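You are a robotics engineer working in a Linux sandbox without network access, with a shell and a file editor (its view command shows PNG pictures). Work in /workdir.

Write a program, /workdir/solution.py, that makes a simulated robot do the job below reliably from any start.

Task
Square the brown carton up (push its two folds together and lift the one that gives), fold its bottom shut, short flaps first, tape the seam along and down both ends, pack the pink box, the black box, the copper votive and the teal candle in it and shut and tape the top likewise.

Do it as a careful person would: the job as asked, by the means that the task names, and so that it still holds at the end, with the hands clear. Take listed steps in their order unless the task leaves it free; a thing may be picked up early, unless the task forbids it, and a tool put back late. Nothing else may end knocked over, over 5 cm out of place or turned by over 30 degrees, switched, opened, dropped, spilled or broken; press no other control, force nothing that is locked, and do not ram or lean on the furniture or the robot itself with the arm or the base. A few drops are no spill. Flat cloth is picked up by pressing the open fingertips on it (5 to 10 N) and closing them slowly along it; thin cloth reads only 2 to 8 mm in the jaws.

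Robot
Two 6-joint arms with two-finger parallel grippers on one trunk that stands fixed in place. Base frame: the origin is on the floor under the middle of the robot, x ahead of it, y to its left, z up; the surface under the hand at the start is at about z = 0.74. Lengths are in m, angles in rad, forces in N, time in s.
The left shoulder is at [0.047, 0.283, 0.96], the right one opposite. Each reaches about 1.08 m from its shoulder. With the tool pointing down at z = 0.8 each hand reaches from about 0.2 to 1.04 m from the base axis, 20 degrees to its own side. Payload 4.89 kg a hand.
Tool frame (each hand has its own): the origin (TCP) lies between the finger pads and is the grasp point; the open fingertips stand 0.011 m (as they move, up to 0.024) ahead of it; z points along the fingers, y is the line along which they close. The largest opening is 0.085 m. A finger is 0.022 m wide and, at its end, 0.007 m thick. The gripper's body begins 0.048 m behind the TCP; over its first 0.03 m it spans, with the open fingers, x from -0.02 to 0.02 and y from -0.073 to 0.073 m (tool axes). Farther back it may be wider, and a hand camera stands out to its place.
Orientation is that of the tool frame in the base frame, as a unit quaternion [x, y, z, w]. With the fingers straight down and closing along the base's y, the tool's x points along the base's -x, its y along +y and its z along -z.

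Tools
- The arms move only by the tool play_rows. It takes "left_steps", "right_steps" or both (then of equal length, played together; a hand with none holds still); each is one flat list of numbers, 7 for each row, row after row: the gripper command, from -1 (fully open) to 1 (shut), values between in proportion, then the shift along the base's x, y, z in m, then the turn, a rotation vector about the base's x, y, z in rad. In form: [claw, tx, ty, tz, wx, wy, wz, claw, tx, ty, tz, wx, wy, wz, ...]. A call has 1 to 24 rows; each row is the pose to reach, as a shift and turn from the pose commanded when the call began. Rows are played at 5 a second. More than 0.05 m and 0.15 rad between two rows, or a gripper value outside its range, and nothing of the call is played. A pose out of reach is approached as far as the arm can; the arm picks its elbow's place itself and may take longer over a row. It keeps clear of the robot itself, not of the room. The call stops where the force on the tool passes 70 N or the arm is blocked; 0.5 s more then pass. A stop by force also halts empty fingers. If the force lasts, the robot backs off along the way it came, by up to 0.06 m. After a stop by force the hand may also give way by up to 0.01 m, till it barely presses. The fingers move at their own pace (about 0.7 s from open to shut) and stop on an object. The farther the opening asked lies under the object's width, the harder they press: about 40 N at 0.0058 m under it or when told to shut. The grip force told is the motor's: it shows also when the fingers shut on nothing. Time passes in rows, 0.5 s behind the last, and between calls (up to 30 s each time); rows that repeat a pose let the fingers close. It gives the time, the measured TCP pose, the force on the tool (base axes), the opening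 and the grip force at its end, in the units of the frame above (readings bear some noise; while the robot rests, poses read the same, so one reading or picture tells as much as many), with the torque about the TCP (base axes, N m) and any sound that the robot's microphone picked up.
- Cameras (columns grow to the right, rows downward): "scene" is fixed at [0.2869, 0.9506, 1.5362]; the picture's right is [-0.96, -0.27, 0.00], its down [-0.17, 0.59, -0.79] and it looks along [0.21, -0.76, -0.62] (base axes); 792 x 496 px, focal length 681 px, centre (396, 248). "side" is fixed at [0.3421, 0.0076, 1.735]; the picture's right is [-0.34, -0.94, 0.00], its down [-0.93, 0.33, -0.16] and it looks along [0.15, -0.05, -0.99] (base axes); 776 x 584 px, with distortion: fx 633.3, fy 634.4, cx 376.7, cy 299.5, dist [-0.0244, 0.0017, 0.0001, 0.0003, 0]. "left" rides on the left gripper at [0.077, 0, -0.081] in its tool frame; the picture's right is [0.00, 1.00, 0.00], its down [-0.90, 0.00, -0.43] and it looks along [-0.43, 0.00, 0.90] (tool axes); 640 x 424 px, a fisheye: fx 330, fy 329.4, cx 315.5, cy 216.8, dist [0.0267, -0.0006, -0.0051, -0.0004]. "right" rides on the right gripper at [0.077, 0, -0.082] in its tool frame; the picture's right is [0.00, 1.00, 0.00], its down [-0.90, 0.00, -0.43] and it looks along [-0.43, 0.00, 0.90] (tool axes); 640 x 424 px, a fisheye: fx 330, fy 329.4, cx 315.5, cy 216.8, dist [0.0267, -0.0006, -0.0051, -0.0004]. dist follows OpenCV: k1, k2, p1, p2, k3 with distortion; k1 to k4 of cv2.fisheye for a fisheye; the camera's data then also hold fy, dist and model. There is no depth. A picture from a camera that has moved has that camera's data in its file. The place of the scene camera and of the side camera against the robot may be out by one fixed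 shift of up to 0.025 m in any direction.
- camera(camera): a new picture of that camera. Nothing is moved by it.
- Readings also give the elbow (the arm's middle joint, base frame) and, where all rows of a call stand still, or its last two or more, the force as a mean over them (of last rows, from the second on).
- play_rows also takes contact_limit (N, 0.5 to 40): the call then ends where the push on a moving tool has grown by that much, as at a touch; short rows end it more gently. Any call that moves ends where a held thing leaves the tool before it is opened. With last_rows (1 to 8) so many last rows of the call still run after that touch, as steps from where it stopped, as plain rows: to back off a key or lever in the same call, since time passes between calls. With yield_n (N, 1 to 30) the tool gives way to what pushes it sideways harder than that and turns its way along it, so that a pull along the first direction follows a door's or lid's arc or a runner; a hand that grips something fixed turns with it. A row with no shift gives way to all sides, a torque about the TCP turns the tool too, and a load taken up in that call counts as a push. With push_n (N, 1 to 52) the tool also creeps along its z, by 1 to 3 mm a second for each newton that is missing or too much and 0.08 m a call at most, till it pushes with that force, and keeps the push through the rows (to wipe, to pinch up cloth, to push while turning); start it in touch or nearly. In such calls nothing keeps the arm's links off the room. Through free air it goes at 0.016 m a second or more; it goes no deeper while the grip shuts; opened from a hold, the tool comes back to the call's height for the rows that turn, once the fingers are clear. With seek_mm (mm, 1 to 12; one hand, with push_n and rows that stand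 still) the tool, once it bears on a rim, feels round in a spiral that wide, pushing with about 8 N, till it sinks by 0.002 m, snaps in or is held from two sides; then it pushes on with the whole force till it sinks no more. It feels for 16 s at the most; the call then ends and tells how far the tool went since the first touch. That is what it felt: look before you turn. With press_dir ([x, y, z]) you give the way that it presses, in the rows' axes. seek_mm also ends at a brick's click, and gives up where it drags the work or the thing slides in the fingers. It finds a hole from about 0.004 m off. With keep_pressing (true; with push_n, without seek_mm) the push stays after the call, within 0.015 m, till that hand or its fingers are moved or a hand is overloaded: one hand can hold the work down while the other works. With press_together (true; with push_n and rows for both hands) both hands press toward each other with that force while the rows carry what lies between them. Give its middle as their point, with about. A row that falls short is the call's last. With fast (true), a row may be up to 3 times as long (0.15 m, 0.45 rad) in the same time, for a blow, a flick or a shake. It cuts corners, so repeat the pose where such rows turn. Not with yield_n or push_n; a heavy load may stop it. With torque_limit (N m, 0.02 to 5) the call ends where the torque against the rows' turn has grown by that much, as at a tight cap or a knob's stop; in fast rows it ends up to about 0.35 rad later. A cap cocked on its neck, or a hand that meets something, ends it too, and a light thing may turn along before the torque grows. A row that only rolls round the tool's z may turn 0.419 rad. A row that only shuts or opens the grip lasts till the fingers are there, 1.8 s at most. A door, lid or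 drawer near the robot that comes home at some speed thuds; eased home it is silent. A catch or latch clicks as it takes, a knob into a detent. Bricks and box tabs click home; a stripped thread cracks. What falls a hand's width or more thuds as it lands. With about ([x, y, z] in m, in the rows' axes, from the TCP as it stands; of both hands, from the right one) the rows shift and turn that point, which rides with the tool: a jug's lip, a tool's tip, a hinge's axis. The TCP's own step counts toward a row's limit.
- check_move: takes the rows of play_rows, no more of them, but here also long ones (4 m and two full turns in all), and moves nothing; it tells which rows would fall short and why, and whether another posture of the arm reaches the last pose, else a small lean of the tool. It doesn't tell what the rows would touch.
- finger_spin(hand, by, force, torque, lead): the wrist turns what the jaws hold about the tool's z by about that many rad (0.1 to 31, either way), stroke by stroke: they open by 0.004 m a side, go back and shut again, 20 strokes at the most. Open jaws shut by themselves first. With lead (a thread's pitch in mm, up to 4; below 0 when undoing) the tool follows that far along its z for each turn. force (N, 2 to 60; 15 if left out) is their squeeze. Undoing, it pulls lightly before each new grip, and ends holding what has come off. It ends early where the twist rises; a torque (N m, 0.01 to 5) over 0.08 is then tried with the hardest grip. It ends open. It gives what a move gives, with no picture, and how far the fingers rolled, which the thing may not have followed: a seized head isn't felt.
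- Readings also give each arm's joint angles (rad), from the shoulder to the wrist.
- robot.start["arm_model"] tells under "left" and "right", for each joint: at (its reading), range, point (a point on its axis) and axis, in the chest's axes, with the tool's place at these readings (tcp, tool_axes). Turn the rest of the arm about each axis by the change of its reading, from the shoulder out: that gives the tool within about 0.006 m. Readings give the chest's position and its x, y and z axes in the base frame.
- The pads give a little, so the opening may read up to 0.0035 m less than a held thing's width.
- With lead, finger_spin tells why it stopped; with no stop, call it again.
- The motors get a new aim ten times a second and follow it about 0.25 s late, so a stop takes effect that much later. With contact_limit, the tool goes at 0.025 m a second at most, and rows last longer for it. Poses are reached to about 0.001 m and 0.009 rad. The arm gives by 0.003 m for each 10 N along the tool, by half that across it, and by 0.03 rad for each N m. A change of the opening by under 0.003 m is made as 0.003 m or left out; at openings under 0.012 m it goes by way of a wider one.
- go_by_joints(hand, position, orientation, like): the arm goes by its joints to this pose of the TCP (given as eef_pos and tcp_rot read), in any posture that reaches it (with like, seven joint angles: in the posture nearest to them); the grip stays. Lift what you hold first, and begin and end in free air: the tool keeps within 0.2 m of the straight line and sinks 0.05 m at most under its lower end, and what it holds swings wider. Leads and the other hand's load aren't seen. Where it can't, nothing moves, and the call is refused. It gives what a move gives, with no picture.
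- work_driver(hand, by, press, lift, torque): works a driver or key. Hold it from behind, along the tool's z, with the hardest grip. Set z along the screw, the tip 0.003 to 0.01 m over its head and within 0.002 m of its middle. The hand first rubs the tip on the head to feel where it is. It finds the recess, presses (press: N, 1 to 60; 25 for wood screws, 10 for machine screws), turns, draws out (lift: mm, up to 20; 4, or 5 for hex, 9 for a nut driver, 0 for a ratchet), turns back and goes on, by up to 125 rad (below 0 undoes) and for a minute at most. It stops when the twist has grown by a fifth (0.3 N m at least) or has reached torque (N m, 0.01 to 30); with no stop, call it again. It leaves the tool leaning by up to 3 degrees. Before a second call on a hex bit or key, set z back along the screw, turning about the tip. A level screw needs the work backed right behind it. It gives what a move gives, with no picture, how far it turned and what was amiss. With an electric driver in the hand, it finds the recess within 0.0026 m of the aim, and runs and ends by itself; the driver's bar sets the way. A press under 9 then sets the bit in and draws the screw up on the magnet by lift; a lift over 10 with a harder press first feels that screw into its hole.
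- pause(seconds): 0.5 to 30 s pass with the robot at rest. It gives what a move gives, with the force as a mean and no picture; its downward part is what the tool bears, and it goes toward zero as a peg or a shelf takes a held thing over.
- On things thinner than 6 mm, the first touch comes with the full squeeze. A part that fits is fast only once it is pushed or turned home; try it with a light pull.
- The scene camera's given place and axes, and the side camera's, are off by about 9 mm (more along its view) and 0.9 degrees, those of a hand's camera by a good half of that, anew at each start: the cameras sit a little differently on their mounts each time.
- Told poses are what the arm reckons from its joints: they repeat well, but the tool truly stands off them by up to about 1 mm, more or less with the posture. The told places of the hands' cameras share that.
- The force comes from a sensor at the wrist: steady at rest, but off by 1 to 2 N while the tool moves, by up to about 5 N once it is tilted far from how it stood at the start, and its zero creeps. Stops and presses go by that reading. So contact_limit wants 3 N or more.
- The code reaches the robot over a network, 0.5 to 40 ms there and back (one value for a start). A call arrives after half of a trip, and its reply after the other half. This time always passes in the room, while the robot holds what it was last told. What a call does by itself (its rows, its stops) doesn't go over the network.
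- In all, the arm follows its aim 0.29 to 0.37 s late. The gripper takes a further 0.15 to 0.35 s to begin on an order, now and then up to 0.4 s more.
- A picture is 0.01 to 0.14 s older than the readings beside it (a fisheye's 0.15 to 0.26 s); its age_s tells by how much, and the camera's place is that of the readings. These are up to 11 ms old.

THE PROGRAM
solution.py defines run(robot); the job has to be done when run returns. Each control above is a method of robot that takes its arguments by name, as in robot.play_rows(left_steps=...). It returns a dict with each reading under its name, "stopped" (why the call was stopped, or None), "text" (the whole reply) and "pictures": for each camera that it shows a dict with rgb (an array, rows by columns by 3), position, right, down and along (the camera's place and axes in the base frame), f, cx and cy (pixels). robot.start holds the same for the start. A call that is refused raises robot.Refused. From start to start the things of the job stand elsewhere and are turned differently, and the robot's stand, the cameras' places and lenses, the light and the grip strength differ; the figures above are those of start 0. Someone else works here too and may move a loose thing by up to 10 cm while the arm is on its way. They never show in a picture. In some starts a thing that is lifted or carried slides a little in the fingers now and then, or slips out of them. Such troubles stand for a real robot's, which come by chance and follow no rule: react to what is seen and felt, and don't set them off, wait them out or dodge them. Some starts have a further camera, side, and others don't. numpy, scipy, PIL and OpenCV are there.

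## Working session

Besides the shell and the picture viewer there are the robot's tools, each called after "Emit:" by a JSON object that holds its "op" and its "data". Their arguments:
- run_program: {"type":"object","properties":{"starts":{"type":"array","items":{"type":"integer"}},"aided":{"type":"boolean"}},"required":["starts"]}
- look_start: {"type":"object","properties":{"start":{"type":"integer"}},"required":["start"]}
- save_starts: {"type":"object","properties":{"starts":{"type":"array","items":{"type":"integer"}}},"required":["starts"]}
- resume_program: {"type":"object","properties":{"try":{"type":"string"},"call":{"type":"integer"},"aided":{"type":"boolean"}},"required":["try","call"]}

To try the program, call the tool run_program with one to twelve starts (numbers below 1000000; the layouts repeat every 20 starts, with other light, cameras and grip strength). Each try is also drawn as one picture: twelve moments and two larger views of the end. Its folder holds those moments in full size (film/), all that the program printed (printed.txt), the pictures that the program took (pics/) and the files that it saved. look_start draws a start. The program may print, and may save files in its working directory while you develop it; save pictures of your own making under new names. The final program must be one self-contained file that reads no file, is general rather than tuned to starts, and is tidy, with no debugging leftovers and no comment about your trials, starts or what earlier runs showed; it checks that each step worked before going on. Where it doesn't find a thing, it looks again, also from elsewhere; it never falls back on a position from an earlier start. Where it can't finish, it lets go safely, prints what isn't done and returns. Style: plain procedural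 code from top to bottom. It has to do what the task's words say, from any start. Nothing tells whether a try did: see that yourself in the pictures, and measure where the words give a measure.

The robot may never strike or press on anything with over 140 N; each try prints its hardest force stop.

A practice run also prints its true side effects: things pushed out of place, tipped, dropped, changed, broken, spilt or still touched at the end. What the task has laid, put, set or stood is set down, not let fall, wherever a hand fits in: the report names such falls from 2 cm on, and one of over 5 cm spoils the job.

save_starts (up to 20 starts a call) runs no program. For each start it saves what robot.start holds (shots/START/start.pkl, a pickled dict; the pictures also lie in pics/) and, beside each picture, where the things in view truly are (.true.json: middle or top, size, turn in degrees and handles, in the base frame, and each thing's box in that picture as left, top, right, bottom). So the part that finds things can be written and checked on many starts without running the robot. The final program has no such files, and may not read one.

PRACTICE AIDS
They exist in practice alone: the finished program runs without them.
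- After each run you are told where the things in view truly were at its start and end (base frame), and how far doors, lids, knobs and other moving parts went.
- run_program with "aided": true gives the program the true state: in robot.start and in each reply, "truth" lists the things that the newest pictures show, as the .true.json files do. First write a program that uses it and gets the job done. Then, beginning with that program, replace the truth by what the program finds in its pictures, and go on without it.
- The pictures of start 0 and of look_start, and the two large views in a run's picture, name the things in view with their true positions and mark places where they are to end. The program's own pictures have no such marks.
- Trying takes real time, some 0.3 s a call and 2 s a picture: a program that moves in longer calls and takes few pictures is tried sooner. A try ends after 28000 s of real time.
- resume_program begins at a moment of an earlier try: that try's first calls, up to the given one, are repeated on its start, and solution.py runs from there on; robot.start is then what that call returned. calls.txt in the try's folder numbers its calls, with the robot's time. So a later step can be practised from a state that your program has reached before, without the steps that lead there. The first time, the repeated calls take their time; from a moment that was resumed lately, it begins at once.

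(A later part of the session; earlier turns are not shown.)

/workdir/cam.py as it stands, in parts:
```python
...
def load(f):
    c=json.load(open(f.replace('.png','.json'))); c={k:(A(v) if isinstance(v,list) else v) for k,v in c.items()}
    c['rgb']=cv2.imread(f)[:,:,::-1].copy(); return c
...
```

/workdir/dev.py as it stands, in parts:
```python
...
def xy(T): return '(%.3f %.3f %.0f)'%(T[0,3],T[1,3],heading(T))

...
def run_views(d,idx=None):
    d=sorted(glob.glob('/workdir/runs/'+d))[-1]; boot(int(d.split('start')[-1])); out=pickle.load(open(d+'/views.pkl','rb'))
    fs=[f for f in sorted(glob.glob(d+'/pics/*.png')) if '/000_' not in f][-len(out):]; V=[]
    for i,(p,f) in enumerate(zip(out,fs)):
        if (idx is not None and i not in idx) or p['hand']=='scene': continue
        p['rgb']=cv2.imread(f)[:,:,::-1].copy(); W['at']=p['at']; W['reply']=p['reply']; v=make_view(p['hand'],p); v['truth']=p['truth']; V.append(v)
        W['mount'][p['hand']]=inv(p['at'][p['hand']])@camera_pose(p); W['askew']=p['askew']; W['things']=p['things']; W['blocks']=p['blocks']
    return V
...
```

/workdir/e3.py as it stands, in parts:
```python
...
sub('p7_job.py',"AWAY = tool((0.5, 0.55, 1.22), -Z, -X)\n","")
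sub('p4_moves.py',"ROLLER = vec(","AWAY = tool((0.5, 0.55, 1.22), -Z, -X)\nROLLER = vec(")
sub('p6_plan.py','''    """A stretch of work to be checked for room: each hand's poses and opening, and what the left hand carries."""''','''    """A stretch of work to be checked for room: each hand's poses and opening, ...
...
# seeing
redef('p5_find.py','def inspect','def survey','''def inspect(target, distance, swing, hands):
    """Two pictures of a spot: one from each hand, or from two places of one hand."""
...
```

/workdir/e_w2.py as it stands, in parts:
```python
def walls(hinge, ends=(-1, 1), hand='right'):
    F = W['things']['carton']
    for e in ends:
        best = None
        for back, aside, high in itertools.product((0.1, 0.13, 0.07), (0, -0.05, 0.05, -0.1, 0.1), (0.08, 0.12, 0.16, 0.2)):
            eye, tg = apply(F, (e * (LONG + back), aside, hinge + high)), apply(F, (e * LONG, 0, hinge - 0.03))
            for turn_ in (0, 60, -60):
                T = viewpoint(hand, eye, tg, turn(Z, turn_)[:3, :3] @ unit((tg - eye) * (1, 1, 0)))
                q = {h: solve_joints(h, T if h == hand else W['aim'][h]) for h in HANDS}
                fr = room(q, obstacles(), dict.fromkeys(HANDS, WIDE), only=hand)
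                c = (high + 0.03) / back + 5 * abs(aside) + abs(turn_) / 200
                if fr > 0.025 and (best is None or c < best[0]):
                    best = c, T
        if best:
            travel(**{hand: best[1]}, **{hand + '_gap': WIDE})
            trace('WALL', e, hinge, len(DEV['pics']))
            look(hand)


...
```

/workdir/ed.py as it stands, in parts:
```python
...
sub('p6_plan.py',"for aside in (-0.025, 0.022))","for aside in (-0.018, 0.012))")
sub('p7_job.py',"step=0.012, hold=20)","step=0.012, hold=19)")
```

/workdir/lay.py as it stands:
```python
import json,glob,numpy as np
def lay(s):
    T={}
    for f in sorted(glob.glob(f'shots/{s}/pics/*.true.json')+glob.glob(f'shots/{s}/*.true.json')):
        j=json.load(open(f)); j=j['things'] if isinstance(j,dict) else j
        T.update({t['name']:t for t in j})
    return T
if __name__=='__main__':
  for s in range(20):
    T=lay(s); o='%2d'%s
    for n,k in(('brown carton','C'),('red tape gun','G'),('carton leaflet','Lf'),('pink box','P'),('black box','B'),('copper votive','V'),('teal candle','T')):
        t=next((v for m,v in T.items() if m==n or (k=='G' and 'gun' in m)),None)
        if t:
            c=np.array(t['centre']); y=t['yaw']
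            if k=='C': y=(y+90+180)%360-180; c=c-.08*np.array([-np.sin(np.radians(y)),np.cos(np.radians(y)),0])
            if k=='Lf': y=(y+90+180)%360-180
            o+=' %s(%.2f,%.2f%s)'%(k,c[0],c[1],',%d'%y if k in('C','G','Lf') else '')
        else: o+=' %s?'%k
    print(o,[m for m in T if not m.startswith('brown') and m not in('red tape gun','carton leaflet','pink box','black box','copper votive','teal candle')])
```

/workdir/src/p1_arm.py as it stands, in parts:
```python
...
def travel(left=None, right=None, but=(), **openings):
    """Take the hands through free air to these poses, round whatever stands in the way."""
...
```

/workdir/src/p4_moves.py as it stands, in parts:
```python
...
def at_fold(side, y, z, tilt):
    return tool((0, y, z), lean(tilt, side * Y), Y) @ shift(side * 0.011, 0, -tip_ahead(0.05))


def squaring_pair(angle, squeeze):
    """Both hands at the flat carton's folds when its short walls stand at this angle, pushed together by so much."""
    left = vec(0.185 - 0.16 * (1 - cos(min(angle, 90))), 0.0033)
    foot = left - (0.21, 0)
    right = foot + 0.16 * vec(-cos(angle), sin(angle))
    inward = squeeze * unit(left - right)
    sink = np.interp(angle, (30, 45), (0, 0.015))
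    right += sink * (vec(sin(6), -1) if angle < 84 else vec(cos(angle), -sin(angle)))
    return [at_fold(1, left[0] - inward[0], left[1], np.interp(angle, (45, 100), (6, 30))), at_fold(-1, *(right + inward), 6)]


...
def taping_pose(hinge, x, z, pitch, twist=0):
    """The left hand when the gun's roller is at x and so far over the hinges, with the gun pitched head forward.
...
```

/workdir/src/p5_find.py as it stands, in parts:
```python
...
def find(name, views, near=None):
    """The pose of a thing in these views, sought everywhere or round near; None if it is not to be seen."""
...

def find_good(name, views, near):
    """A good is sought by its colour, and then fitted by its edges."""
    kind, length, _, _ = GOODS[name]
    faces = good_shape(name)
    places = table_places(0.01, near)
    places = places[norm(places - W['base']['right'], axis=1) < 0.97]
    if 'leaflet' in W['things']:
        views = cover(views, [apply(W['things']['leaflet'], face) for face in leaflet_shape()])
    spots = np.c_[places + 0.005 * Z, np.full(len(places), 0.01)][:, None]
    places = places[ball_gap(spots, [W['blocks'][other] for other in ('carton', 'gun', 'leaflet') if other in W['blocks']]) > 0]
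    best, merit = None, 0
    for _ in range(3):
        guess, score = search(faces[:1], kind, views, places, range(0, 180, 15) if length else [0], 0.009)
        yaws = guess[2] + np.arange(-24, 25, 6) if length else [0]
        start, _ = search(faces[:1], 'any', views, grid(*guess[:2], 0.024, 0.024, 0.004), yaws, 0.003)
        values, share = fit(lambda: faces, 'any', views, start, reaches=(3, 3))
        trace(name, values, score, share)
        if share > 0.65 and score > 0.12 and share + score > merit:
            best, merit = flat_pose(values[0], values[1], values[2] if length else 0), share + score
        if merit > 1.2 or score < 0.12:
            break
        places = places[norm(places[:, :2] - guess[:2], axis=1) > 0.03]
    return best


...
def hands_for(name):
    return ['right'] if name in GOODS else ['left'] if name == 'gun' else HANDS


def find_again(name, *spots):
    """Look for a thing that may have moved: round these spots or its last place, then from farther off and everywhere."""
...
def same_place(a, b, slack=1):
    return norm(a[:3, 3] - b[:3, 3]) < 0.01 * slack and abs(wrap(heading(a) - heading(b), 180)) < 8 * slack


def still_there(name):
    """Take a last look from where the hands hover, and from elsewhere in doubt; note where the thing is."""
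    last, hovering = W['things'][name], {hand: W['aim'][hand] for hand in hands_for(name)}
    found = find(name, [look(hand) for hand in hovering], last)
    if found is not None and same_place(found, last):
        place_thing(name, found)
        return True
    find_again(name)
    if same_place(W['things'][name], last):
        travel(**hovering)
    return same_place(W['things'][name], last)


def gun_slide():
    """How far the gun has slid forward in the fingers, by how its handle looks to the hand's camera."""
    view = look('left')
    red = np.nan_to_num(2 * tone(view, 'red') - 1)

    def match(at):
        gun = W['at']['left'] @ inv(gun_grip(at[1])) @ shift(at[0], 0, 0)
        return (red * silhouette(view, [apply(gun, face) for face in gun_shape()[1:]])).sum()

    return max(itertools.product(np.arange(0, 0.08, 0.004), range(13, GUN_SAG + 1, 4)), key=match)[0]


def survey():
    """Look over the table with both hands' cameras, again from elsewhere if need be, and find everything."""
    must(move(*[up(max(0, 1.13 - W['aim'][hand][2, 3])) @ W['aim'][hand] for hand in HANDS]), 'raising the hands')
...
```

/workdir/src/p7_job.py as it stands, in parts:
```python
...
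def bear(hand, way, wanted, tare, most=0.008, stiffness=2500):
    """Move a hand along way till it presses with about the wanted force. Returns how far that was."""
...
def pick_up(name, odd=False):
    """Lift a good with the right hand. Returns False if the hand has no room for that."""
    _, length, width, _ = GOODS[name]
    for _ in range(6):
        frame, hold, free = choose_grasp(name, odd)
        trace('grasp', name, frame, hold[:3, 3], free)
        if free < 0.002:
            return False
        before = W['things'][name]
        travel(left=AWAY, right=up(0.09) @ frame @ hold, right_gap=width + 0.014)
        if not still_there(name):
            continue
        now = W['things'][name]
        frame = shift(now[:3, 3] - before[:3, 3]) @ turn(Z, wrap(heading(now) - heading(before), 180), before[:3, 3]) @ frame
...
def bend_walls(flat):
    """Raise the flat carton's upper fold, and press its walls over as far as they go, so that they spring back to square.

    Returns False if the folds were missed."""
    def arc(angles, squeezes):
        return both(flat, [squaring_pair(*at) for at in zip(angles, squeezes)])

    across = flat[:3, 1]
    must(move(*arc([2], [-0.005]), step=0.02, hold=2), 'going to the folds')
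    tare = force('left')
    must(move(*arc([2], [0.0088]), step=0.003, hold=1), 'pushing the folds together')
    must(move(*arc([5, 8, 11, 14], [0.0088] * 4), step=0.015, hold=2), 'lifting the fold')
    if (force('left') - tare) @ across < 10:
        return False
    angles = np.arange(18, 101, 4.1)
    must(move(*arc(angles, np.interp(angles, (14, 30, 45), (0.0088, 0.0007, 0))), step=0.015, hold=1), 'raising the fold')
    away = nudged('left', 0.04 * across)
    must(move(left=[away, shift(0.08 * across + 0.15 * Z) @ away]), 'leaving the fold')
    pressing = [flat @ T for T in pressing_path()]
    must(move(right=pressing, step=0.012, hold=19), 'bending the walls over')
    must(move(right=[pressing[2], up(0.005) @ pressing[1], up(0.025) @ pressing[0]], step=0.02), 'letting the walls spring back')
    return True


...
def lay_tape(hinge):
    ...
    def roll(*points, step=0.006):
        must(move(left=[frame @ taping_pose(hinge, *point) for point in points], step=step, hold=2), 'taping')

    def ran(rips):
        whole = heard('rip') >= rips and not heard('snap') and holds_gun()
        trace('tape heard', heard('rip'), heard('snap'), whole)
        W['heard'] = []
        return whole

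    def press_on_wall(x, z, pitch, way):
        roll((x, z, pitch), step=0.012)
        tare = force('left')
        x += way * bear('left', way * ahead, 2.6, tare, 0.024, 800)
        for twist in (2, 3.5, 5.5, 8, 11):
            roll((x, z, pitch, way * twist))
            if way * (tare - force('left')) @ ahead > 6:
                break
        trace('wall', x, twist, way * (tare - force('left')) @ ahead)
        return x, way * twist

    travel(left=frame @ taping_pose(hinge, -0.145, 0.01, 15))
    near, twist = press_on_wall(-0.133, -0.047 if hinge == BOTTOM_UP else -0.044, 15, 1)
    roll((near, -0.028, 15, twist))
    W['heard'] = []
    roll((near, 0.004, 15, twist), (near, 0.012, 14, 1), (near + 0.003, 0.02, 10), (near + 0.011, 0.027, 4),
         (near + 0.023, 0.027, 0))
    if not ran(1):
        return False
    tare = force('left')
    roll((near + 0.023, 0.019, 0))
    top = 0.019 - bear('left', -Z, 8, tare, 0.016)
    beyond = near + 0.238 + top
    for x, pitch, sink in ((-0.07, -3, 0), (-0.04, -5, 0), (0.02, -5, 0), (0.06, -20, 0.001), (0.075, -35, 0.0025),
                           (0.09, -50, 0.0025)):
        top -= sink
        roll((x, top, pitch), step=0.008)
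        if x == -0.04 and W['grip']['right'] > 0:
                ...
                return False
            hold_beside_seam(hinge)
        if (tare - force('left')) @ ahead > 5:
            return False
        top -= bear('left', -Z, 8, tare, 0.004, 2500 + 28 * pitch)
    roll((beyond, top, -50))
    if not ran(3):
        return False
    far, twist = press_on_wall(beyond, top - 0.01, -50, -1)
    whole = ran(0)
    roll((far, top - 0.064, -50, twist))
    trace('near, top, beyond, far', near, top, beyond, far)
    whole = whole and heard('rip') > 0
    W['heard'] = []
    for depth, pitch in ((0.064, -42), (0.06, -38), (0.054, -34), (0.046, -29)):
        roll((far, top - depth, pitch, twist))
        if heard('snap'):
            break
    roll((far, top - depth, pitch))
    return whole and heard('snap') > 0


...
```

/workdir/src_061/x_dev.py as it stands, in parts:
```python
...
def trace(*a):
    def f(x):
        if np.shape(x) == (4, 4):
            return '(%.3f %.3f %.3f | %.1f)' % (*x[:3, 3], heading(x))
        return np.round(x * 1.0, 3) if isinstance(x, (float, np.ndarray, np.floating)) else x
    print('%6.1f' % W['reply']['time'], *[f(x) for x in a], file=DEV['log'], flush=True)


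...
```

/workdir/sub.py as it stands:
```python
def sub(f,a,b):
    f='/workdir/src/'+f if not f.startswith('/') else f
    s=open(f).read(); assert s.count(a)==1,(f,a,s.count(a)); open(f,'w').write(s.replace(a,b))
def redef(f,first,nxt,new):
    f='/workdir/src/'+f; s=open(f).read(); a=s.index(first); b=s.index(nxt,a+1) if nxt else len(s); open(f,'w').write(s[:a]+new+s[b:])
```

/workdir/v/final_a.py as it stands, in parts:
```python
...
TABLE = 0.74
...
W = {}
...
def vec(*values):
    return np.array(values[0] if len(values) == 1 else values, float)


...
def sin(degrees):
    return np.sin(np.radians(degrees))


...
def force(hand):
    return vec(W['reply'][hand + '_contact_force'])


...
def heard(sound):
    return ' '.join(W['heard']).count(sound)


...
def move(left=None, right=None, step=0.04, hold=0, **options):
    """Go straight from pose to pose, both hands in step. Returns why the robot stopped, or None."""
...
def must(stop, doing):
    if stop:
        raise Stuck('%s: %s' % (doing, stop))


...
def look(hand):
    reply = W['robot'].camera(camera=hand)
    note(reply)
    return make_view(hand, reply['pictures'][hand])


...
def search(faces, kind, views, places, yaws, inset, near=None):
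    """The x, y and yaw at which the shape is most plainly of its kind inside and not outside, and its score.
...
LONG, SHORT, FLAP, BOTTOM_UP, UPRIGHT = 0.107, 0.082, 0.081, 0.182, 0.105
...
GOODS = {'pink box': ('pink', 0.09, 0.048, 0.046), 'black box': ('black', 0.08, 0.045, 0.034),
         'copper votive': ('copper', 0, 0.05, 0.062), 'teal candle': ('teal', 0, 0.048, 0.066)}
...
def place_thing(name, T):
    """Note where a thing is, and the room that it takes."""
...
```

```bash
cd /workdir && cat src/p1_arm.py | sed -n 1,203p; grep -n "def place_thing" -A14 src/*.py
```

```text
# ---------------------------------------------------------------- the arms and the room they need

UPPER_ARM, FOREARM, WRIST_OFFSET, WRIST_LINK, HAND_LENGTH = 0.425, 0.392, 0.134, 0.1, 0.242


def skeleton(hand, q):
    """The tool poses, and balls round the arm's links, for joint angles q[..., 6]."""
    side, base = SIDE[hand], W['base'][hand]
    pan, shoulder, elbow, wrist, swivel, roll = np.moveaxis(q, -1, 0)[..., None]
    out = np.cos(pan) * X - side * np.sin(pan) * Y
    inward = -np.sin(pan) * X - side * np.cos(pan) * Y
    upper, fore, back = (np.sin(a) * out + np.cos(a) * Z for a in (shoulder, shoulder + elbow, shoulder + elbow - wrist))
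    link = side * np.cross(back, inward)
    z = np.cos(swivel) * inward - np.sin(swivel) * back
    x = side * np.sin(roll) * np.cross(z, link) - np.cos(roll) * link
    p_elbow = base + UPPER_ARM * upper
    p_wrist = p_elbow + FOREARM * fore
    p_link = p_wrist + WRIST_OFFSET * inward
    p_hand = p_link + WRIST_LINK * link
    T = np.zeros(q.shape[:-1] + (4, 4))
    T[..., :3, :], T[..., 3, 3] = np.stack([x, np.cross(z, x), z, p_hand + HAND_LENGTH * z], -1), 1
    balls = [base + 0.138 * inward + k * UPPER_ARM * upper for k in np.linspace(0, 1, 7)]
    balls += [p_elbow + 0.07 * inward, p_elbow + 0.01 * inward]
    balls += [p_elbow + 0.007 * inward + k * FOREARM * fore for k in np.linspace(1 / 7, 1, 7)]
    balls += [p_wrist - 0.02 * inward, p_wrist + 0.06 * inward, p_link - 0.02 * link, p_link + 0.04 * link]
    balls += [p_hand + k * z for k in (-0.02, 0.03, 0.08)]
    return T, np.stack(balls, -2)


ARM_RADII = vec([0.088, 0.08, 0.08, 0.085, 0.09, 0.095, 0.104, 0.062, 0.06] + [0.044] * 7 + [0.046] * 4 + [0.046, 0.043, 0.043])


def solve_joints(hand, T):
    """Joint angles for tool poses T[..., 4, 4], with the elbow up; nan where the arm is too short."""
    side = SIDE[hand]
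    x, z = T[..., :3, 0], T[..., :3, 2]
    d = T[..., :3, 3] - HAND_LENGTH * z - W['base'][hand]
    with np.errstate(invalid='ignore'):
        radius = np.sqrt(d[..., 0] ** 2 + d[..., 1] ** 2 - WRIST_OFFSET ** 2)
        pan = -side * np.arctan2(d[..., 1], d[..., 0]) - np.arctan2(WRIST_OFFSET, radius)
        out = np.cos(pan)[..., None] * X - side * np.sin(pan)[..., None] * Y
        inward = -np.sin(pan)[..., None] * X - side * np.cos(pan)[..., None] * Y
        swivel = np.arccos(np.sum(z * inward, -1))
        pitch = np.arctan2(-np.sum(z * out, -1), -z[..., 2])
        link = np.cos(pitch)[..., None] * out - np.sin(pitch)[..., None] * Z
        a, b = radius - WRIST_LINK * np.cos(pitch), d[..., 2] + WRIST_LINK * np.sin(pitch)
        elbow = np.arccos((a * a + b * b - UPPER_ARM ** 2 - FOREARM ** 2) / (2 * UPPER_ARM * FOREARM))
    shoulder = np.arctan2(a, b) - np.arctan2(FOREARM * np.sin(elbow), UPPER_ARM + FOREARM * np.cos(elbow))
    roll = np.arctan2(side * np.sum(x * np.cross(z, link), -1), -np.sum(x * link, -1))
    return np.stack([pan, shoulder, elbow, shoulder + elbow - pitch, swivel, roll], -1)


def hand_balls(gap):
    """Balls (x, y, z, radius) round the gripper and its camera, in the tool frame."""
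    end, half = tip_ahead(gap), gap / 2
    finger = [(x, half + 0.0035, end - 0.004, 0.005) for x in (-0.007, 0.007)]
    finger += [(x, half + 0.007, end - 0.018, 0.009) for x in (-0.004, 0.004)]
    joint, knuckle = vec(0, half + 0.019, end - 0.059, 0.014), vec(0, 0.049 + min(gap / 7, 0.008), -0.07 - 0.28 * gap, 0.014)
    finger += [(0, half + 0.007, end - 0.036, 0.013), (0, half / 2 + 0.012, -0.055, 0.02), joint, (joint + knuckle) / 2, knuckle]
    body = [(0, 0, -0.085, 0.034), (0, 0, -0.12, 0.04), (-0.032, 0, -0.105, 0.027), (0.075, 0, -0.097, 0.027),
            (0.045, 0, -0.108, 0.024)]
    return vec(body + finger + [(x, -y, z, r) for x, y, z, r in finger])


def block(T, size):
    """An obstacle, as the six planes of a box that stands on the origin of frame T."""
    normals = np.r_[T[:3, :3].T, -T[:3, :3].T]
    reach = vec(size[0] / 2, size[1] / 2, size[2], size[0] / 2, size[1] / 2, 0)
    return np.c_[normals, -normals @ T[:3, 3] - reach]


def ball_gap(balls, obstacles):
    """How far balls[..., n, 4] stay from the nearest obstacle."""
    gap = np.full(balls.shape[:-2], np.inf)
    for planes in obstacles:
        outside = (balls[..., :3] @ planes[:, :3].T + planes[:, 3]).max(-1)
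        gap = np.minimum(gap, (outside - balls[..., 3]).min(-1))
    return gap


def pair_gap(a, b):
    squares = (np.sum(a[..., :3] ** 2, -1)[..., :, None] + np.sum(b[..., :3] ** 2, -1)[..., None, :]
               - 2 * a[..., :3] @ np.swapaxes(b[..., :3], -1, -2))
    return (np.sqrt(np.abs(squares)) - a[..., :, None, 3] - b[..., None, :, 3]).min((-1, -2))


def carried(T, balls):
    """Balls that ride with the poses T[..., 4, 4]."""
    centres = balls[:, :3] @ np.swapaxes(T[..., :3, :3], -1, -2) + T[..., None, :3, 3]
    return np.concatenate([centres, np.broadcast_to(balls[:, 3:], centres.shape[:-1] + (1,))], -1)


def arm_balls(hand, q, gap, load=None):
    T, centres = skeleton(hand, q)
    arm = np.concatenate([centres, np.broadcast_to(ARM_RADII[:, None], centres.shape[:-1] + (1,))], -1)
    return np.concatenate([arm, carried(T, hand_balls(gap) if load is None else np.r_[hand_balls(gap), load])], -2)


def arm_room(hand, q, balls, obstacles):
    """The least room that an arm has to obstacles, to itself, to its joints' limits and to a wrist right over the shoulder."""
    low, high = W['limits'][hand]
    bend = q[..., 1] + q[..., 2]
    radius = UPPER_ARM * np.sin(q[..., 1]) + FOREARM * np.sin(bend) + WRIST_LINK * np.cos(bend - q[..., 3])
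    slack = np.minimum(np.minimum(q - low, high - q).min(-1) * 0.3, radius - 0.1)
    own = np.minimum(pair_gap(balls[..., :5, :], balls[..., 18:, :]), pair_gap(balls[..., 9:17, :], balls[..., 23:, :]) + 0.015)
    table = (balls[..., 2] - balls[..., 3]).min(-1) - TABLE + 0.025
    return np.nan_to_num(np.min([slack, own, table, ball_gap(balls, obstacles)], 0), nan=-1)


def room(q, obstacles, gaps, loads=None, only=None):
    """The least room that the arms (or only one of them) have at joint angles q[hand][..., 6]."""
    balls = {hand: arm_balls(hand, q[hand], gaps[hand], (loads or {}).get(hand)) for hand in q}
    least = [arm_room(hand, q[hand], balls[hand], obstacles) for hand in q if only in (None, hand)]
    if len(q) == 2:
        least.append(np.nan_to_num(pair_gap(balls['left'], balls['right']), nan=-1))
    return np.min(np.broadcast_arrays(*least), 0)


def obstacles(*but):
    return [planes for name, planes in W['blocks'].items() if name not in but]


def joint_route(start, goal, blocks, gaps, moving):
    """Corner points (12 angles each) of a short way between two postures that keeps clear of everything."""
    only = None if moving.all() else HANDS[int(moving[6])]

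    def judge(corners):
        share = np.linspace(0, 1, 15)[:, None]
        q = (corners[:, :-1, None] * (1 - share) + corners[:, 1:, None] * share).reshape(len(corners), -1, 12)
        free = room({'left': q[..., :6], 'right': q[..., 6:]}, blocks, gaps, W['load'], only)
        near = np.minimum(free[:, :1] + 0.05 * np.abs(q - start).max(-1), free[:, -1:] + 0.05 * np.abs(q - goal).max(-1))
        lack = np.maximum(np.minimum(0.03, near - 0.003) - free, 0).max(1)
        return norm(np.diff(corners, axis=1), axis=-1).sum(-1) + norm(corners - straight, axis=-1).sum(-1) / 4 + 150 * lack, lack

    best = straight = np.linspace(start, goal, 4)
    cost, lack = (value[0] for value in judge(best[None]))
    dice = np.random.default_rng(0)
    spread = moving * np.tile([0.3, 0.25, 0.25, 0.35, 0.35, 0.4], 2)
    for attempt in range(18 if lack > 0.002 else 0):
        if attempt > 4 and lack < 0.006:
            break
        corners = best + dice.uniform(0, 1, (60, 4, 1)) ** 2 * (straight - best) * (attempt % 2)
        if attempt % 4 == 0 and lack > 0.002:
            share = np.repeat(np.sort(dice.choice([0, 0.3, 0.7, 1], (60, 2, 2)), 1), 6, 2)
            corners[:, 1:3] = start + share * (goal - start)
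            corners[:, 1:3, [1, 7]] -= moving[[1, 7]] * dice.uniform(0, 0.4, (60, 1, 2))
        corners[:, 1:3] += dice.normal(size=(60, 2, 12)) * spread * dice.uniform(0, 1, (60, 1, 1)) ** (2 + 2 * (attempt % 2))
        costs, lacks = judge(corners)
        if costs.min() < cost:
            best, cost, lack = corners[costs.argmin()], costs.min(), lacks[costs.argmin()]
    if lack > 0.024:
        raise Stuck('no free way for the arms')
    return best


def travel(left=None, right=None, but=(), **openings):
    """Take the hands through free air to these poses, round whatever stands in the way."""
    goals = {hand: T for hand, T in zip(HANDS, (left, right)) if T is not None}
    gaps = {hand: max(opening(hand), openings.get(hand + '_gap', 0)) for hand in HANDS}
    W['grip'].update({key[:-4]: value for key, value in openings.items()})
    for _ in range(3):
        start = np.concatenate([solve_joints(hand, W['aim'][hand]) for hand in HANDS])
        goal = np.concatenate([solve_joints(hand, goals.get(hand, W['aim'][hand])) for hand in HANDS])
        if np.isnan(goal + start).any():
            raise Stuck('a pose is out of reach')
        moving = np.abs(goal - start).reshape(2, 6).max(1) > 0.01
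        corners = joint_route(start, goal, obstacles(*but), gaps, np.repeat(moving, 6)) if moving.any() else [start, goal]
        fine = np.concatenate([np.linspace(a, b, 80) for a, b in zip(corners, corners[1:])])
        poses = {hand: skeleton(hand, fine[:, 6 * i:6 * i + 6])[0] for i, hand in enumerate(HANDS) if hand in goals}
        effort = [np.abs(np.diff(fine, axis=0)).max(1) / 0.16]
        for T in poses.values():
            effort.append(norm(np.diff(T[:, :3, 3], axis=0), axis=1) / 0.042)
            effort.append(norm(np.diff(T[:, :3, :3], axis=0), axis=(1, 2)) / np.sqrt(2) / 0.125)
        spent = np.r_[0, np.cumsum(np.max(effort, 0))]
        picks = np.searchsorted(spent, np.linspace(0, spent[-1], int(spent[-1]) + 2)[1:-1])
        stop = move(**{hand: [*T[picks], goals[hand]] for hand, T in poses.items()}, step=0.049, hold=2)
        if not stop:
            note(W['reply'], goals)
            return
        if 'held thing left' in stop:
            break
    must(stop, 'on the way')


def start_up(robot):
    """Note how the robot is built and how it stands."""
    W.update(robot=robot, heard=[], lost=np.eye(4))
    W.update({key: {} for key in ('at', 'aim', 'grip', 'load', 'base', 'limits', 'mount', 'askew', 'things')})
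    note(robot.start, HANDS)
    for hand in HANDS:
        model = robot.start['arm_model'][hand]
        W['grip'][hand] = opening(hand)
        W['base'][hand] = vec(robot.start['chest position']) + model['point'][0]
        W['mount'][hand] = inv(W['at'][hand]) @ camera_pose(robot.start['pictures'][hand])
        W['askew'][hand] = np.eye(4)
        W['limits'][hand] = np.delete(model['range'], 2, 0).T
        W['limits'][hand][:, 4] = np.radians([12, 168])
        W['limits'][hand][0, 1:3] = np.radians([-55, 15])
        W['limits'][hand][1, 2] = np.radians(160.5)
    W['blocks'] = {'bench': block(up(0.7), (0.35, 1.3, 0.1)), 'mast': block(shift(-0.08, 0, 0.7), (0.01, 0.01, 1.2)),
                   'head': block(shift(-0.02, 0, 1.49), (0.16, 0.18, 0.17))}


src/p3_fit.py:233:def place_thing(name, T):
src/p3_fit.py-234-    """Note where a thing is, and the room that it takes."""
src/p3_fit.py-235-    if name in GOODS and not GOODS[name][1]:
src/p3_fit.py-236-        T = pose(T[:3, 3])
src/p3_fit.py-237-    W['things'][name] = T
src/p3_fit.py-238-    if name in GOODS:
src/p3_fit.py-239-        top = good_shape(name)[0] if GOODS[name][1] else disc(0, 0, GOODS[name][2] * 0.53, GOODS[name][3])[::3]
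src/p3_fit.py-240-        W['blocks'][name] = hull(T, np.r_[top, top * (1, 1, 0)])
src/p3_fit.py-241-    elif name == 'gun':
src/p3_fit.py-242-        rim = (-0.155, -0.031), (-0.155, -0.005), (0.02, 0.066), (0.06, 0.066), (0.1, 0.03), (0.158, -0.04), (0.15, -0.067)
src/p3_fit.py-243-        W['blocks'][name] = hull(T, [(x, y, z) for x, y in rim for z in (0, 0.058)])
src/p3_fit.py-244-    elif name == 'leaflet':
src/p3_fit.py-245-        W['blocks'][name] = hull(T, np.r_[rectangle(-0.1, 0.1, -0.212, 0.212, 0), rectangle(0.09, 0.1, -0.212, 0.212, 0.268)])
src/p3_fit.py-246-    elif name == 'table':
src/p3_fit.py-247-        W['blocks']['lamp beside it'] = block(T @ shift(0.455, -0.28, -0.7), (0.065, 0.365, 1.015))
```

```bash
cd /workdir && cat sub.py t_h.py; cat ev
```

```text
def sub(f,a,b):
    f='/workdir/src/'+f if not f.startswith('/') else f
    s=open(f).read(); assert s.count(a)==1,(f,a,s.count(a)); open(f,'w').write(s.replace(a,b))
def redef(f,first,nxt,new):
    f='/workdir/src/'+f; s=open(f).read(); a=s.index(first); b=s.index(nxt,a+1) if nxt else len(s); open(f,'w').write(s[:a]+new+s[b:])
import glob,re,sys
for d in sorted(sum([glob.glob('runs/%s_start*'%a) for a in sys.argv[1:]],[])):
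    L=[l for l in open(d+'/log.txt')]
    try: i=next(k for k,l in enumerate(L) if (m:=re.search(r' l\[\d+, -?\d+, (\d+)\].* r\[\d+, -?\d+, (\d+)\] F\[([^]]*)\]',l)) and int(m[1])<775 and int(m[2])>880)
    except StopIteration: continue
    F=lambda l,h:','.join('%d'%round(float(x)) for x in re.search(h+r'\[[^]]*\] F\[([^]]*)\]',l)[1].split(',')[1:])
    Z=lambda l:re.search(r' r\[\d+, -?\d+, (\d+)\]',l)[1]
    out=[F(L[i],' l')+'/'+F(L[i],' r')+' z'+Z(L[i])]
    for l in L[i+1:i+6]:
        if ' . l[' in l and int(Z(l))<960: out.append(F(l,' r')+('*' if 'left the' in l else '!' if 'stopped' in l else ''))
    t=next((l for l in L[i:] if 'TRUE' in l),'')
    print(d[5:].replace('_start','/'),' '.join(out),'|',' '.join(re.findall(r'[lb]w=\d+',t)))
#!/bin/bash
# ev RUN: unusual events per start
for d in runs/$1*; do python3 - $d <<'P'
import sys,re
d=sys.argv[1]; o=[]; step=0; cnt={}
for l in open(d+'/log.txt'):
    m=re.match(r' *([\d.]+) (.*)',l)
    if not m: continue
    t,r=m.groups(); t=t.split('.')[0]
    if r.startswith('====='): step=int(r.split()[1]); continue
    if r.startswith('near, top'): cnt[step]=cnt.get(step,0)+1
    if 'tape heard' in r and 'False' in r: o.append('%s s%d %s'%(t,step,r))
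    if re.match('drag|centre|Traceback',r): o.append('%s s%d %s'%(t,step,r[:30]))
    if r.startswith('slide') and float(r.split()[1])>.03: o.append('%s %s'%(t,r))
    if r.startswith('set down') and not (-0.006<float(r.split()[-1])<0.003): o.append('%s s%d set down %s'%(t,step,r.split()[-1]))
    for k,n in (('held thing left','LEFT'),('out of reach','REACH'),('thud','THUD'),('blocked','BLOCK'),('70 N','FORCE'),('passed','FORCE')):
        if k in r and r.startswith('   .') and not (step==1 and n=='LEFT' and ' o50 ' in r+' '): o.append('%s s%d %s'%(t,step,n))
print(d.split('start')[1],cnt,'; '.join(o)[:400])
P
done
```

```bash
cd /workdir && cp -r src src_066 && python3 - <<'E'
from sub import *
redef('p7_job.py',"    def press_on_wall(","    if not ran(1):\n        return False\n    tare",'''    def press_on_wall(x, heights, pitch, way):
        roll((x, heights[0], pitch), step=0.012)
        tare = force('left')
        x += way * bear('left', way * ahead, 2.6, tare, 0.024, 800)
        twists = [2, 3.2, 4.5, 6, 8, 11]
        for z, wanted in zip(heights[1:], (6, 4.5)):
            roll((x, z, pitch, way * twists[0]))
            while twists[1:] and way * (tare - force('left')) @ ahead < wanted:
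                del twists[0]
                roll((x, z, pitch, way * twists[0]))
            trace('wall', x, twists[0], way * (tare - force('left')) @ ahead, heard('rip'))
        return x, way * twists[0]

    travel(left=frame @ taping_pose(hinge, -0.145, 0.01, 15))
    low = -0.047 if hinge == BOTTOM_UP else -0.044
    W['heard'] = []
    for pitch in (15, 17, 15, 18):
        near, twist = press_on_wall(-0.133, (low, low, -0.028), pitch, 1)
        if heard('rip'):
            break
        trace('tape did not catch')
        roll((-0.135, -0.028, pitch))
    else:
        return False
    W['heard'] = []
    roll((near, 0.004, pitch, twist), (near, 0.012, 14, 1), (near + 0.003, 0.02, 10), (near + 0.011, 0.027, 4),
         (near + 0.023, 0.027, 0))
''')
sub('p7_job.py','''    far, twist = press_on_wall(beyond, top - 0.01, -50, -1)
    whole = ran(0)
    roll((far, top - 0.064, -50, twist))
    trace('near, top, beyond, far', near, top, beyond, far)
    whole = whole and heard('rip') > 0
    W['heard'] = []
''','''    far, twist = press_on_wall(beyond, top - vec(0.01, 0.02, 0.04), -50, -1)
    whole = ran(1)
    roll((far, top - 0.064, -50, twist), step=0.002)
    trace('near, top, beyond, far', near, top, beyond, far)
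    whole = ran(1) and whole
''')
sub('p4_moves.py','''    sink = np.interp(angle, (30, 45), (0, 0.015))
''','''    sink, tilt = np.interp(angle, (30, 45), (0, 0.011)), np.interp(angle, (45, 100), (6, 30))
''')
sub('p4_moves.py','''at_fold(1, left[0] - inward[0], left[1], np.interp(angle, (45, 100), (6, 30))), at_fold''','''at_fold(1, left[0] - inward[0], left[1] + 0.022 * (sin(tilt) - sin(6)), tilt), at_fold''')
sub('p7_job.py','''    must(move(*arc(angles, np.interp(angles, (14, 30, 45), (0.0088, 0.0007, 0))), step=0.015, hold=1), 'raising the fold')
''','''    stop = move(*arc(angles, np.interp(angles, (14, 30, 45), (0.0088, 0.0007, 0))), step=0.015, hold=1)
    if stop and W['at']['right'][2, 3] < TABLE + 0.15:
        return False
''')
redef('p5_find.py','def still_there','def gun_slide','''def still_there(name):
    """Take a last look at a thing, and at the goods round it, from where the hands hover; in doubt look from elsewhere.

    Notes where they are, and returns whether none of them has moved."""
    last, hovering = dict(W['things']), {hand: W['aim'][hand] for hand in hands_for(name)}
    views = [look(hand) for hand in hovering]
    found = find(name, views, last[name])
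    if found is not None and same_place(found, last[name]):
        place_thing(name, found)
        doubted = []
    else:
        doubted = [name]
    for other in GOODS:
        if other != name and other in W['blocks'] and 'right' in hovering:
            found = find(other, views, last[other])
            if found is not None and not same_place(found, last[other], 2):
                doubted.append(other)
    trace('doubted', doubted)
    for other in doubted:
        find_again(other)
    unmoved = all(same_place(W['things'][other], last[other]) for other in doubted)
    if doubted and unmoved:
        travel(**hovering)
    return unmoved


''')
E
sed -n '/^def bend_walls/,/^def square_up/p' src/p7_job.py; sed -n '/^def square_up/,/^# ---/p' src/p7_job.py | tail -14
```

```text
def bend_walls(flat):
    """Raise the flat carton's upper fold, and press its walls over as far as they go, so that they spring back to square.

    Returns False if the folds were missed."""
    def arc(angles, squeezes):
        return both(flat, [squaring_pair(*at) for at in zip(angles, squeezes)])

    across = flat[:3, 1]
    must(move(*arc([2], [-0.005]), step=0.02, hold=2), 'going to the folds')
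    tare = force('left')
    must(move(*arc([2], [0.0088]), step=0.003, hold=1), 'pushing the folds together')
    must(move(*arc([5, 8, 11, 14], [0.0088] * 4), step=0.015, hold=2), 'lifting the fold')
    if (force('left') - tare) @ across < 10:
        return False
    angles = np.arange(18, 101, 4.1)
    stop = move(*arc(angles, np.interp(angles, (14, 30, 45), (0.0088, 0.0007, 0))), step=0.015, hold=1)
    if stop and W['at']['right'][2, 3] < TABLE + 0.15:
        return False
    away = nudged('left', 0.04 * across)
    must(move(left=[away, shift(0.08 * across + 0.15 * Z) @ away]), 'leaving the fold')
    pressing = [flat @ T for T in pressing_path()]
    must(move(right=pressing, step=0.012, hold=19), 'bending the walls over')
    must(move(right=[pressing[2], up(0.005) @ pressing[1], up(0.025) @ pressing[0]], step=0.02), 'letting the walls spring back')
    return True


def square_up():
        flat = W['things']['flat']
        if norm(flat[:3, 3] - place[:3, 3]) > 0.008 or abs(heading(flat) - heading(place)) > 2.5:
            continue
        bent = bend_walls(flat)
        if bent:
            place_carton('lying', flat @ SQUARED)
        must(move(**{hand: nudged(hand, 0.01 * SIDE[hand] * flat[:3, 1] + 0.07 * Z) for hand in HANDS}), 'leaving the folds')
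        if bent and see_carton('lying'):
            return
        find_again('flat')
    raise Stuck('the carton did not square up')


# ---------------------------------------------------------------- turning the carton
```

```bash
cd /workdir && cat par; cat > t_d.py <<'E'
exec(open('/workdir/dev.py').read())
import re
def trace(*a): pass
s=int(sys.argv[1]); D=sorted(glob.glob('runs/06[12]_start*'))
if s>=len(D): sys.exit()
for D in D[s::20]:
    d=D.split('/')[-1]; L=open(D+'/log.txt').read().split('\n'); P=pickle.load(open(D+'/views.pkl','rb'))
    groups=[]; step=0; pics=[]; moved=False
    for l in L:
        if '=====' in l: step=int(l.split()[2])
        m=re.search(r' pic (\d+) (left|right)',l)
        if m: pics.append(int(m[1])); continue
        if pics and step in (1,2,7) and re.match(r' *[\d.]+ (flat|pink box|black box|copper votive|teal candle) \[',l):
            name=re.match(r' *[\d.]+ ([a-z ]+) \[',l)[1]
            if name=='flat' or (len(pics)==1 and (not groups or P[pics[0]]['at']['right'][2,3]<0.9)): groups.append((name,pics))
        if 'gun off' not in l: pics=[]
    n=0; out=[]; t0=time.process_time(); seen=0
    for name,pics in groups:
        V=run_views(d,pics); last=dict(W['things'])
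        for o in GOODS:
            if o!=name and o in W['blocks']:
                n+=1; f=find(o,V,last[o]); seen+=f is not None
                if f is not None and not same_place(f,last[o],2):
                    tr=[v['truth'][o]['centre'][:2] for v in V if o in v['truth']]
                    out.append('%s pic%d %s was %s now %s true %s'%(name,pics[0],o,xy(last[o]),xy(f),tr[:1]))
    print(d,n,'seen',seen,'%.1fs each'%((time.process_time()-t0)/max(n,1)),*['\n    '+o for o in out])
E
./par t_d.py 2>&1 | cut -c1-170
```

```text
#!/bin/bash
export OMP_NUM_THREADS=1 OPENBLAS_NUM_THREADS=1
(python3 $1 0 1 2 3 4 5 6 7 8 9 > v/o1.txt 2>&1 &  python3 $1 10 11 12 13 14 15 16 17 18 19 > v/o2.txt 2>&1; wait); cat v/o1.txt v/o2.txt
061_start200 13 seen 7 0.2s each 
    flat pic9 black box was (0.645 -0.253 -1) now (0.720 -0.264 138) true [[0.645, -0.255]]
062_start319 23 seen 11 0.2s each 
    flat pic11 black box was (0.600 -0.230 60) now (0.588 -0.156 114) true [[0.599, -0.233]] 
    flat pic13 black box was (0.600 -0.230 60) now (0.648 -0.250 135) true [[0.599, -0.233]] 
    flat pic13 teal candle was (0.540 -0.155 0) now (0.519 -0.133 0) true [[0.538, -0.156]]
062_start301 19 seen 12 0.2s each 
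    black box pic35 teal candle was (0.435 -0.155 0) now (0.478 -0.169 0) true [[0.437, -0.154]] 
    copper votive pic41 teal candle was (0.435 -0.155 0) now (0.499 -0.163 0) true [[0.437, -0.154]]
```

```bash
cd /workdir && python3 - <<'E'
s=open('t_d.py').read()
s=s.replace("s=int(sys.argv[1]); D=sorted(glob.glob('runs/06[12]_start*'))\nif s>=len(D): sys.exit()\nfor D in D[s::20]:","D=sorted(glob.glob('runs/06[12]_start*'))\nfor D in sum([D[int(s)::20] for s in sys.argv[1:]],[]):")
s=s.replace("def trace(*a): pass","SC=[]\ndef trace(*a): SC.append(a)").replace("n+=1; f=","SC.clear(); n+=1; f=").replace("true %s'%(name,pics[0],o,xy(last[o]),xy(f),tr[:1])","true %s %s'%(name,pics[0],o,xy(last[o]),xy(f),tr[:1],['%.2f/%.2f'%a[2:] for a in SC])")
open('t_d.py','w').write(s)
E
./par t_d.py 2>&1 | cut -c1-190
```

```text
061_start200 13 seen 7 0.2s each 
    flat pic9 black box was (0.645 -0.253 -1) now (0.720 -0.264 138) true [[0.645, -0.255]] ['0.49/0.74']
062_start319 23 seen 11 0.2s each 
    flat pic11 black box was (0.600 -0.230 60) now (0.588 -0.156 114) true [[0.599, -0.233]] ['0.63/0.69'] 
    flat pic13 black box was (0.600 -0.230 60) now (0.648 -0.250 135) true [[0.599, -0.233]] ['0.53/0.57', '0.53/0.68'] 
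    flat pic13 teal candle was (0.540 -0.155 0) now (0.519 -0.133 0) true [[0.538, -0.156]] ['0.64/0.69']
061_start203 22 seen 7 0.1s each 
    flat pic10 teal candle was (0.720 -0.185 0) now (0.726 -0.146 0) true [[0.72, -0.185]] ['0.58/0.72'] 
    black box pic37 teal candle was (0.720 -0.185 0) now (0.669 -0.201 0) true [[0.72, -0.185]] ['0.68/0.77']
061_start205 29 seen 13 0.2s each 
    flat pic17 black box was (0.765 -0.110 90) now (0.821 -0.214 145) true [[0.766, -0.111]] ['0.44/0.53', '0.36/0.75', '0.55/0.87']
061_start207 16 seen 9 0.2s each 
    copper votive pic9 pink box was (0.689 -0.160 61) now (0.622 -0.184 170) true [[0.69, -0.16]] ['0.68/0.71'] 
    flat pic10 black box was (0.519 -0.197 173) now (0.398 -0.270 49) true [[0.519, -0.198]] ['0.55/0.55', '0.57/0.53', '0.54/0.71']
061_start208 17 seen 6 0.2s each
061_start209 32 seen 15 0.2s each 
    black box pic9 teal candle was (0.383 0.085 0) now (0.363 -0.001 0) true [[0.382, 0.084]] ['0.48/0.95'] 
    copper votive pic10 black box was (0.525 0.175 30) now (0.502 0.079 140) true [[0.527, 0.176]] ['0.30/0.69', '0.33/0.70', '0.24/0.76']
061_start211 30 seen 9 0.2s each 
    pink box pic8 copper votive was (0.707 -0.117 0) now (0.683 -0.112 0) true [[0.708, -0.117]] ['0.55/0.75'] 
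    black box pic10 teal candle was (0.645 -0.005 0) now (0.589 -0.036 0) true [[0.645, -0.005]] ['0.63/0.55', '0.36/0.79', '0.29/0.91'] 
    pink box pic37 black box was (0.570 0.250 90) now (0.612 0.255 106) true [[0.612, 0.256]] ['0.68/0.83'] 
    pink box pic40 black box was (0.570 0.250 90) now (0.613 0.255 107) true [[0.612, 0.256]] ['0.70/0.96']
061_start213 17 seen 5 0.2s each 
    flat pic11 black box was (0.455 -0.170 153) now (0.347 -0.241 51) true [[0.456, -0.171]] ['0.53/0.72']
061_start216 23 seen 10 0.2s each 
    flat pic9 teal candle was (0.409 -0.250 0) now (0.358 -0.194 0) true [[0.407, -0.251]] ['0.63/0.64', '0.42/0.21', '0.14/0.66'] 
    black box pic40 teal candle was (0.409 -0.250 0) now (0.472 -0.241 0) true [[0.407, -0.251]] ['0.78/0.64', '0.30/0.66', '0.04/0.30'] 
    copper votive pic42 teal candle was (0.409 -0.250 0) now (0.363 -0.241 0) true [[0.407, -0.251]] ['0.63/0.75']
061_start218 13 seen 8 0.2s each
062_start301 19 seen 12 0.2s each 
    black box pic35 teal candle was (0.435 -0.155 0) now (0.478 -0.169 0) true [[0.437, -0.154]] ['0.69/0.59', '0.14/0.57', '0.18/0.95'] 
    copper votive pic41 teal candle was (0.435 -0.155 0) now (0.499 -0.163 0) true [[0.437, -0.154]] ['0.44/0.70', '0.71/0.32', '0.12/0.23']
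062_start302 16 seen 7 0.2s each 
    flat pic10 teal candle was (0.307 -0.250 0) now (0.363 -0.179 0) true [[0.306, -0.25]] ['0.51/0.44', '0.48/0.71', '0.42/0.63']
062_start304 8 seen 1 0.2s each
062_start306 22 seen 6 0.2s each 
    pink box pic9 copper votive was (0.600 -0.185 0) now (0.488 -0.151 0) true [[0.601, -0.185]] ['0.66/0.71'] 
    black box pic11 teal candle was (0.690 -0.020 0) now (0.680 -0.069 0) true [[0.689, -0.02]] ['0.62/0.77']
062_start310 23 seen 14 0.2s each 
    copper votive pic10 teal candle was (0.585 -0.125 0) now (0.537 -0.132 0) true [[0.584, -0.124]] ['0.62/0.66'] 
    flat pic11 pink box was (0.765 -0.035 120) now (0.665 -0.006 131) true [[0.765, -0.034]] ['0.35/0.56', '0.32/0.66', '0.37/0.73']
062_start311 14 seen 8 0.2s each 
    flat pic12 teal candle was (0.795 -0.080 0) now (0.712 -0.049 0) true [[0.795, -0.081]] ['0.61/0.43', '0.54/0.80']
062_start312 25 seen 11 0.2s each
062_start314 15 seen 7 0.2s each 
    flat pic10 black box was (0.435 -0.170 -150) now (0.426 -0.106 35) true [[0.427, -0.107]] ['0.60/0.95']
062_start315 17 seen 5 0.2s each 
    flat pic9 black box was (0.693 -0.194 104) now (0.679 -0.193 127) true [[0.695, -0.196]] ['0.63/0.52', '0.45/0.53', '0.42/0.76'] 
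    flat pic11 black box was (0.693 -0.194 104) now (0.735 -0.228 144) true [[0.695, -0.196]] ['0.52/0.48', '0.48/0.45', '0.55/0.84']
062_start317 16 seen 7 0.2s each
```

```bash
cd /workdir && python3 - <<'E'
from sub import *
sub('p5_find.py','''def find_good(name, views, near):
    """A good is sought by its colour, and then fitted by its edges."""''','''def find_good(name, views, near, merit=0):
    """A good is sought by its colour, and then fitted by its edges; the two together must do better than merit."""''')
sub('p5_find.py',"    best, merit = None, 0\n","    best = None\n")
sub('p5_find.py',"found = find(other, views, last[other])","found = find_good(other, views, last[other], 1.4)")
sub('p7_job.py','''    k = 0
    for _ in range(6):
        start = W['things']['carton']''','''    k = 0
    for _ in range(6):
        start = W['things']['carton']''')
E
cat e_w2.py; EXP=e_w2.py ./mk 9
```

```text
def walls(hinge, ends=(-1, 1), hand='right'):
    F = W['things']['carton']
    for e in ends:
        best = None
        for back, aside, high in itertools.product((0.1, 0.13, 0.07), (0, -0.05, 0.05, -0.1, 0.1), (0.08, 0.12, 0.16, 0.2)):
            eye, tg = apply(F, (e * (LONG + back), aside, hinge + high)), apply(F, (e * LONG, 0, hinge - 0.03))
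            for turn_ in (0, 60, -60):
                T = viewpoint(hand, eye, tg, turn(Z, turn_)[:3, :3] @ unit((tg - eye) * (1, 1, 0)))
                q = {h: solve_joints(h, T if h == hand else W['aim'][h]) for h in HANDS}
                fr = room(q, obstacles(), dict.fromkeys(HANDS, WIDE), only=hand)
                c = (high + 0.03) / back + 5 * abs(aside) + abs(turn_) / 200
                if fr > 0.025 and (best is None or c < best[0]):
                    best = c, T
        if best:
            travel(**{hand: best[1]}, **{hand + '_gap': WIDE})
            trace('WALL', e, hinge, len(DEV['pics']))
            look(hand)


def checked(hinge):
    tape_seam(hinge)
    travel(left=AWAY)
    W['robot'].camera(camera='scene')
    walls(hinge)


STEPS[4] = ('tape its bottom', lambda: checked(BOTTOM_UP))
STEPS[9] = ('tape its top', lambda: checked(UPRIGHT))
_lay = lay_tape


def lay_tape(hinge):
    look('left')
    r = _lay(hinge)
    look('left')
    return r
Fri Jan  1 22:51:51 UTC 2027
```

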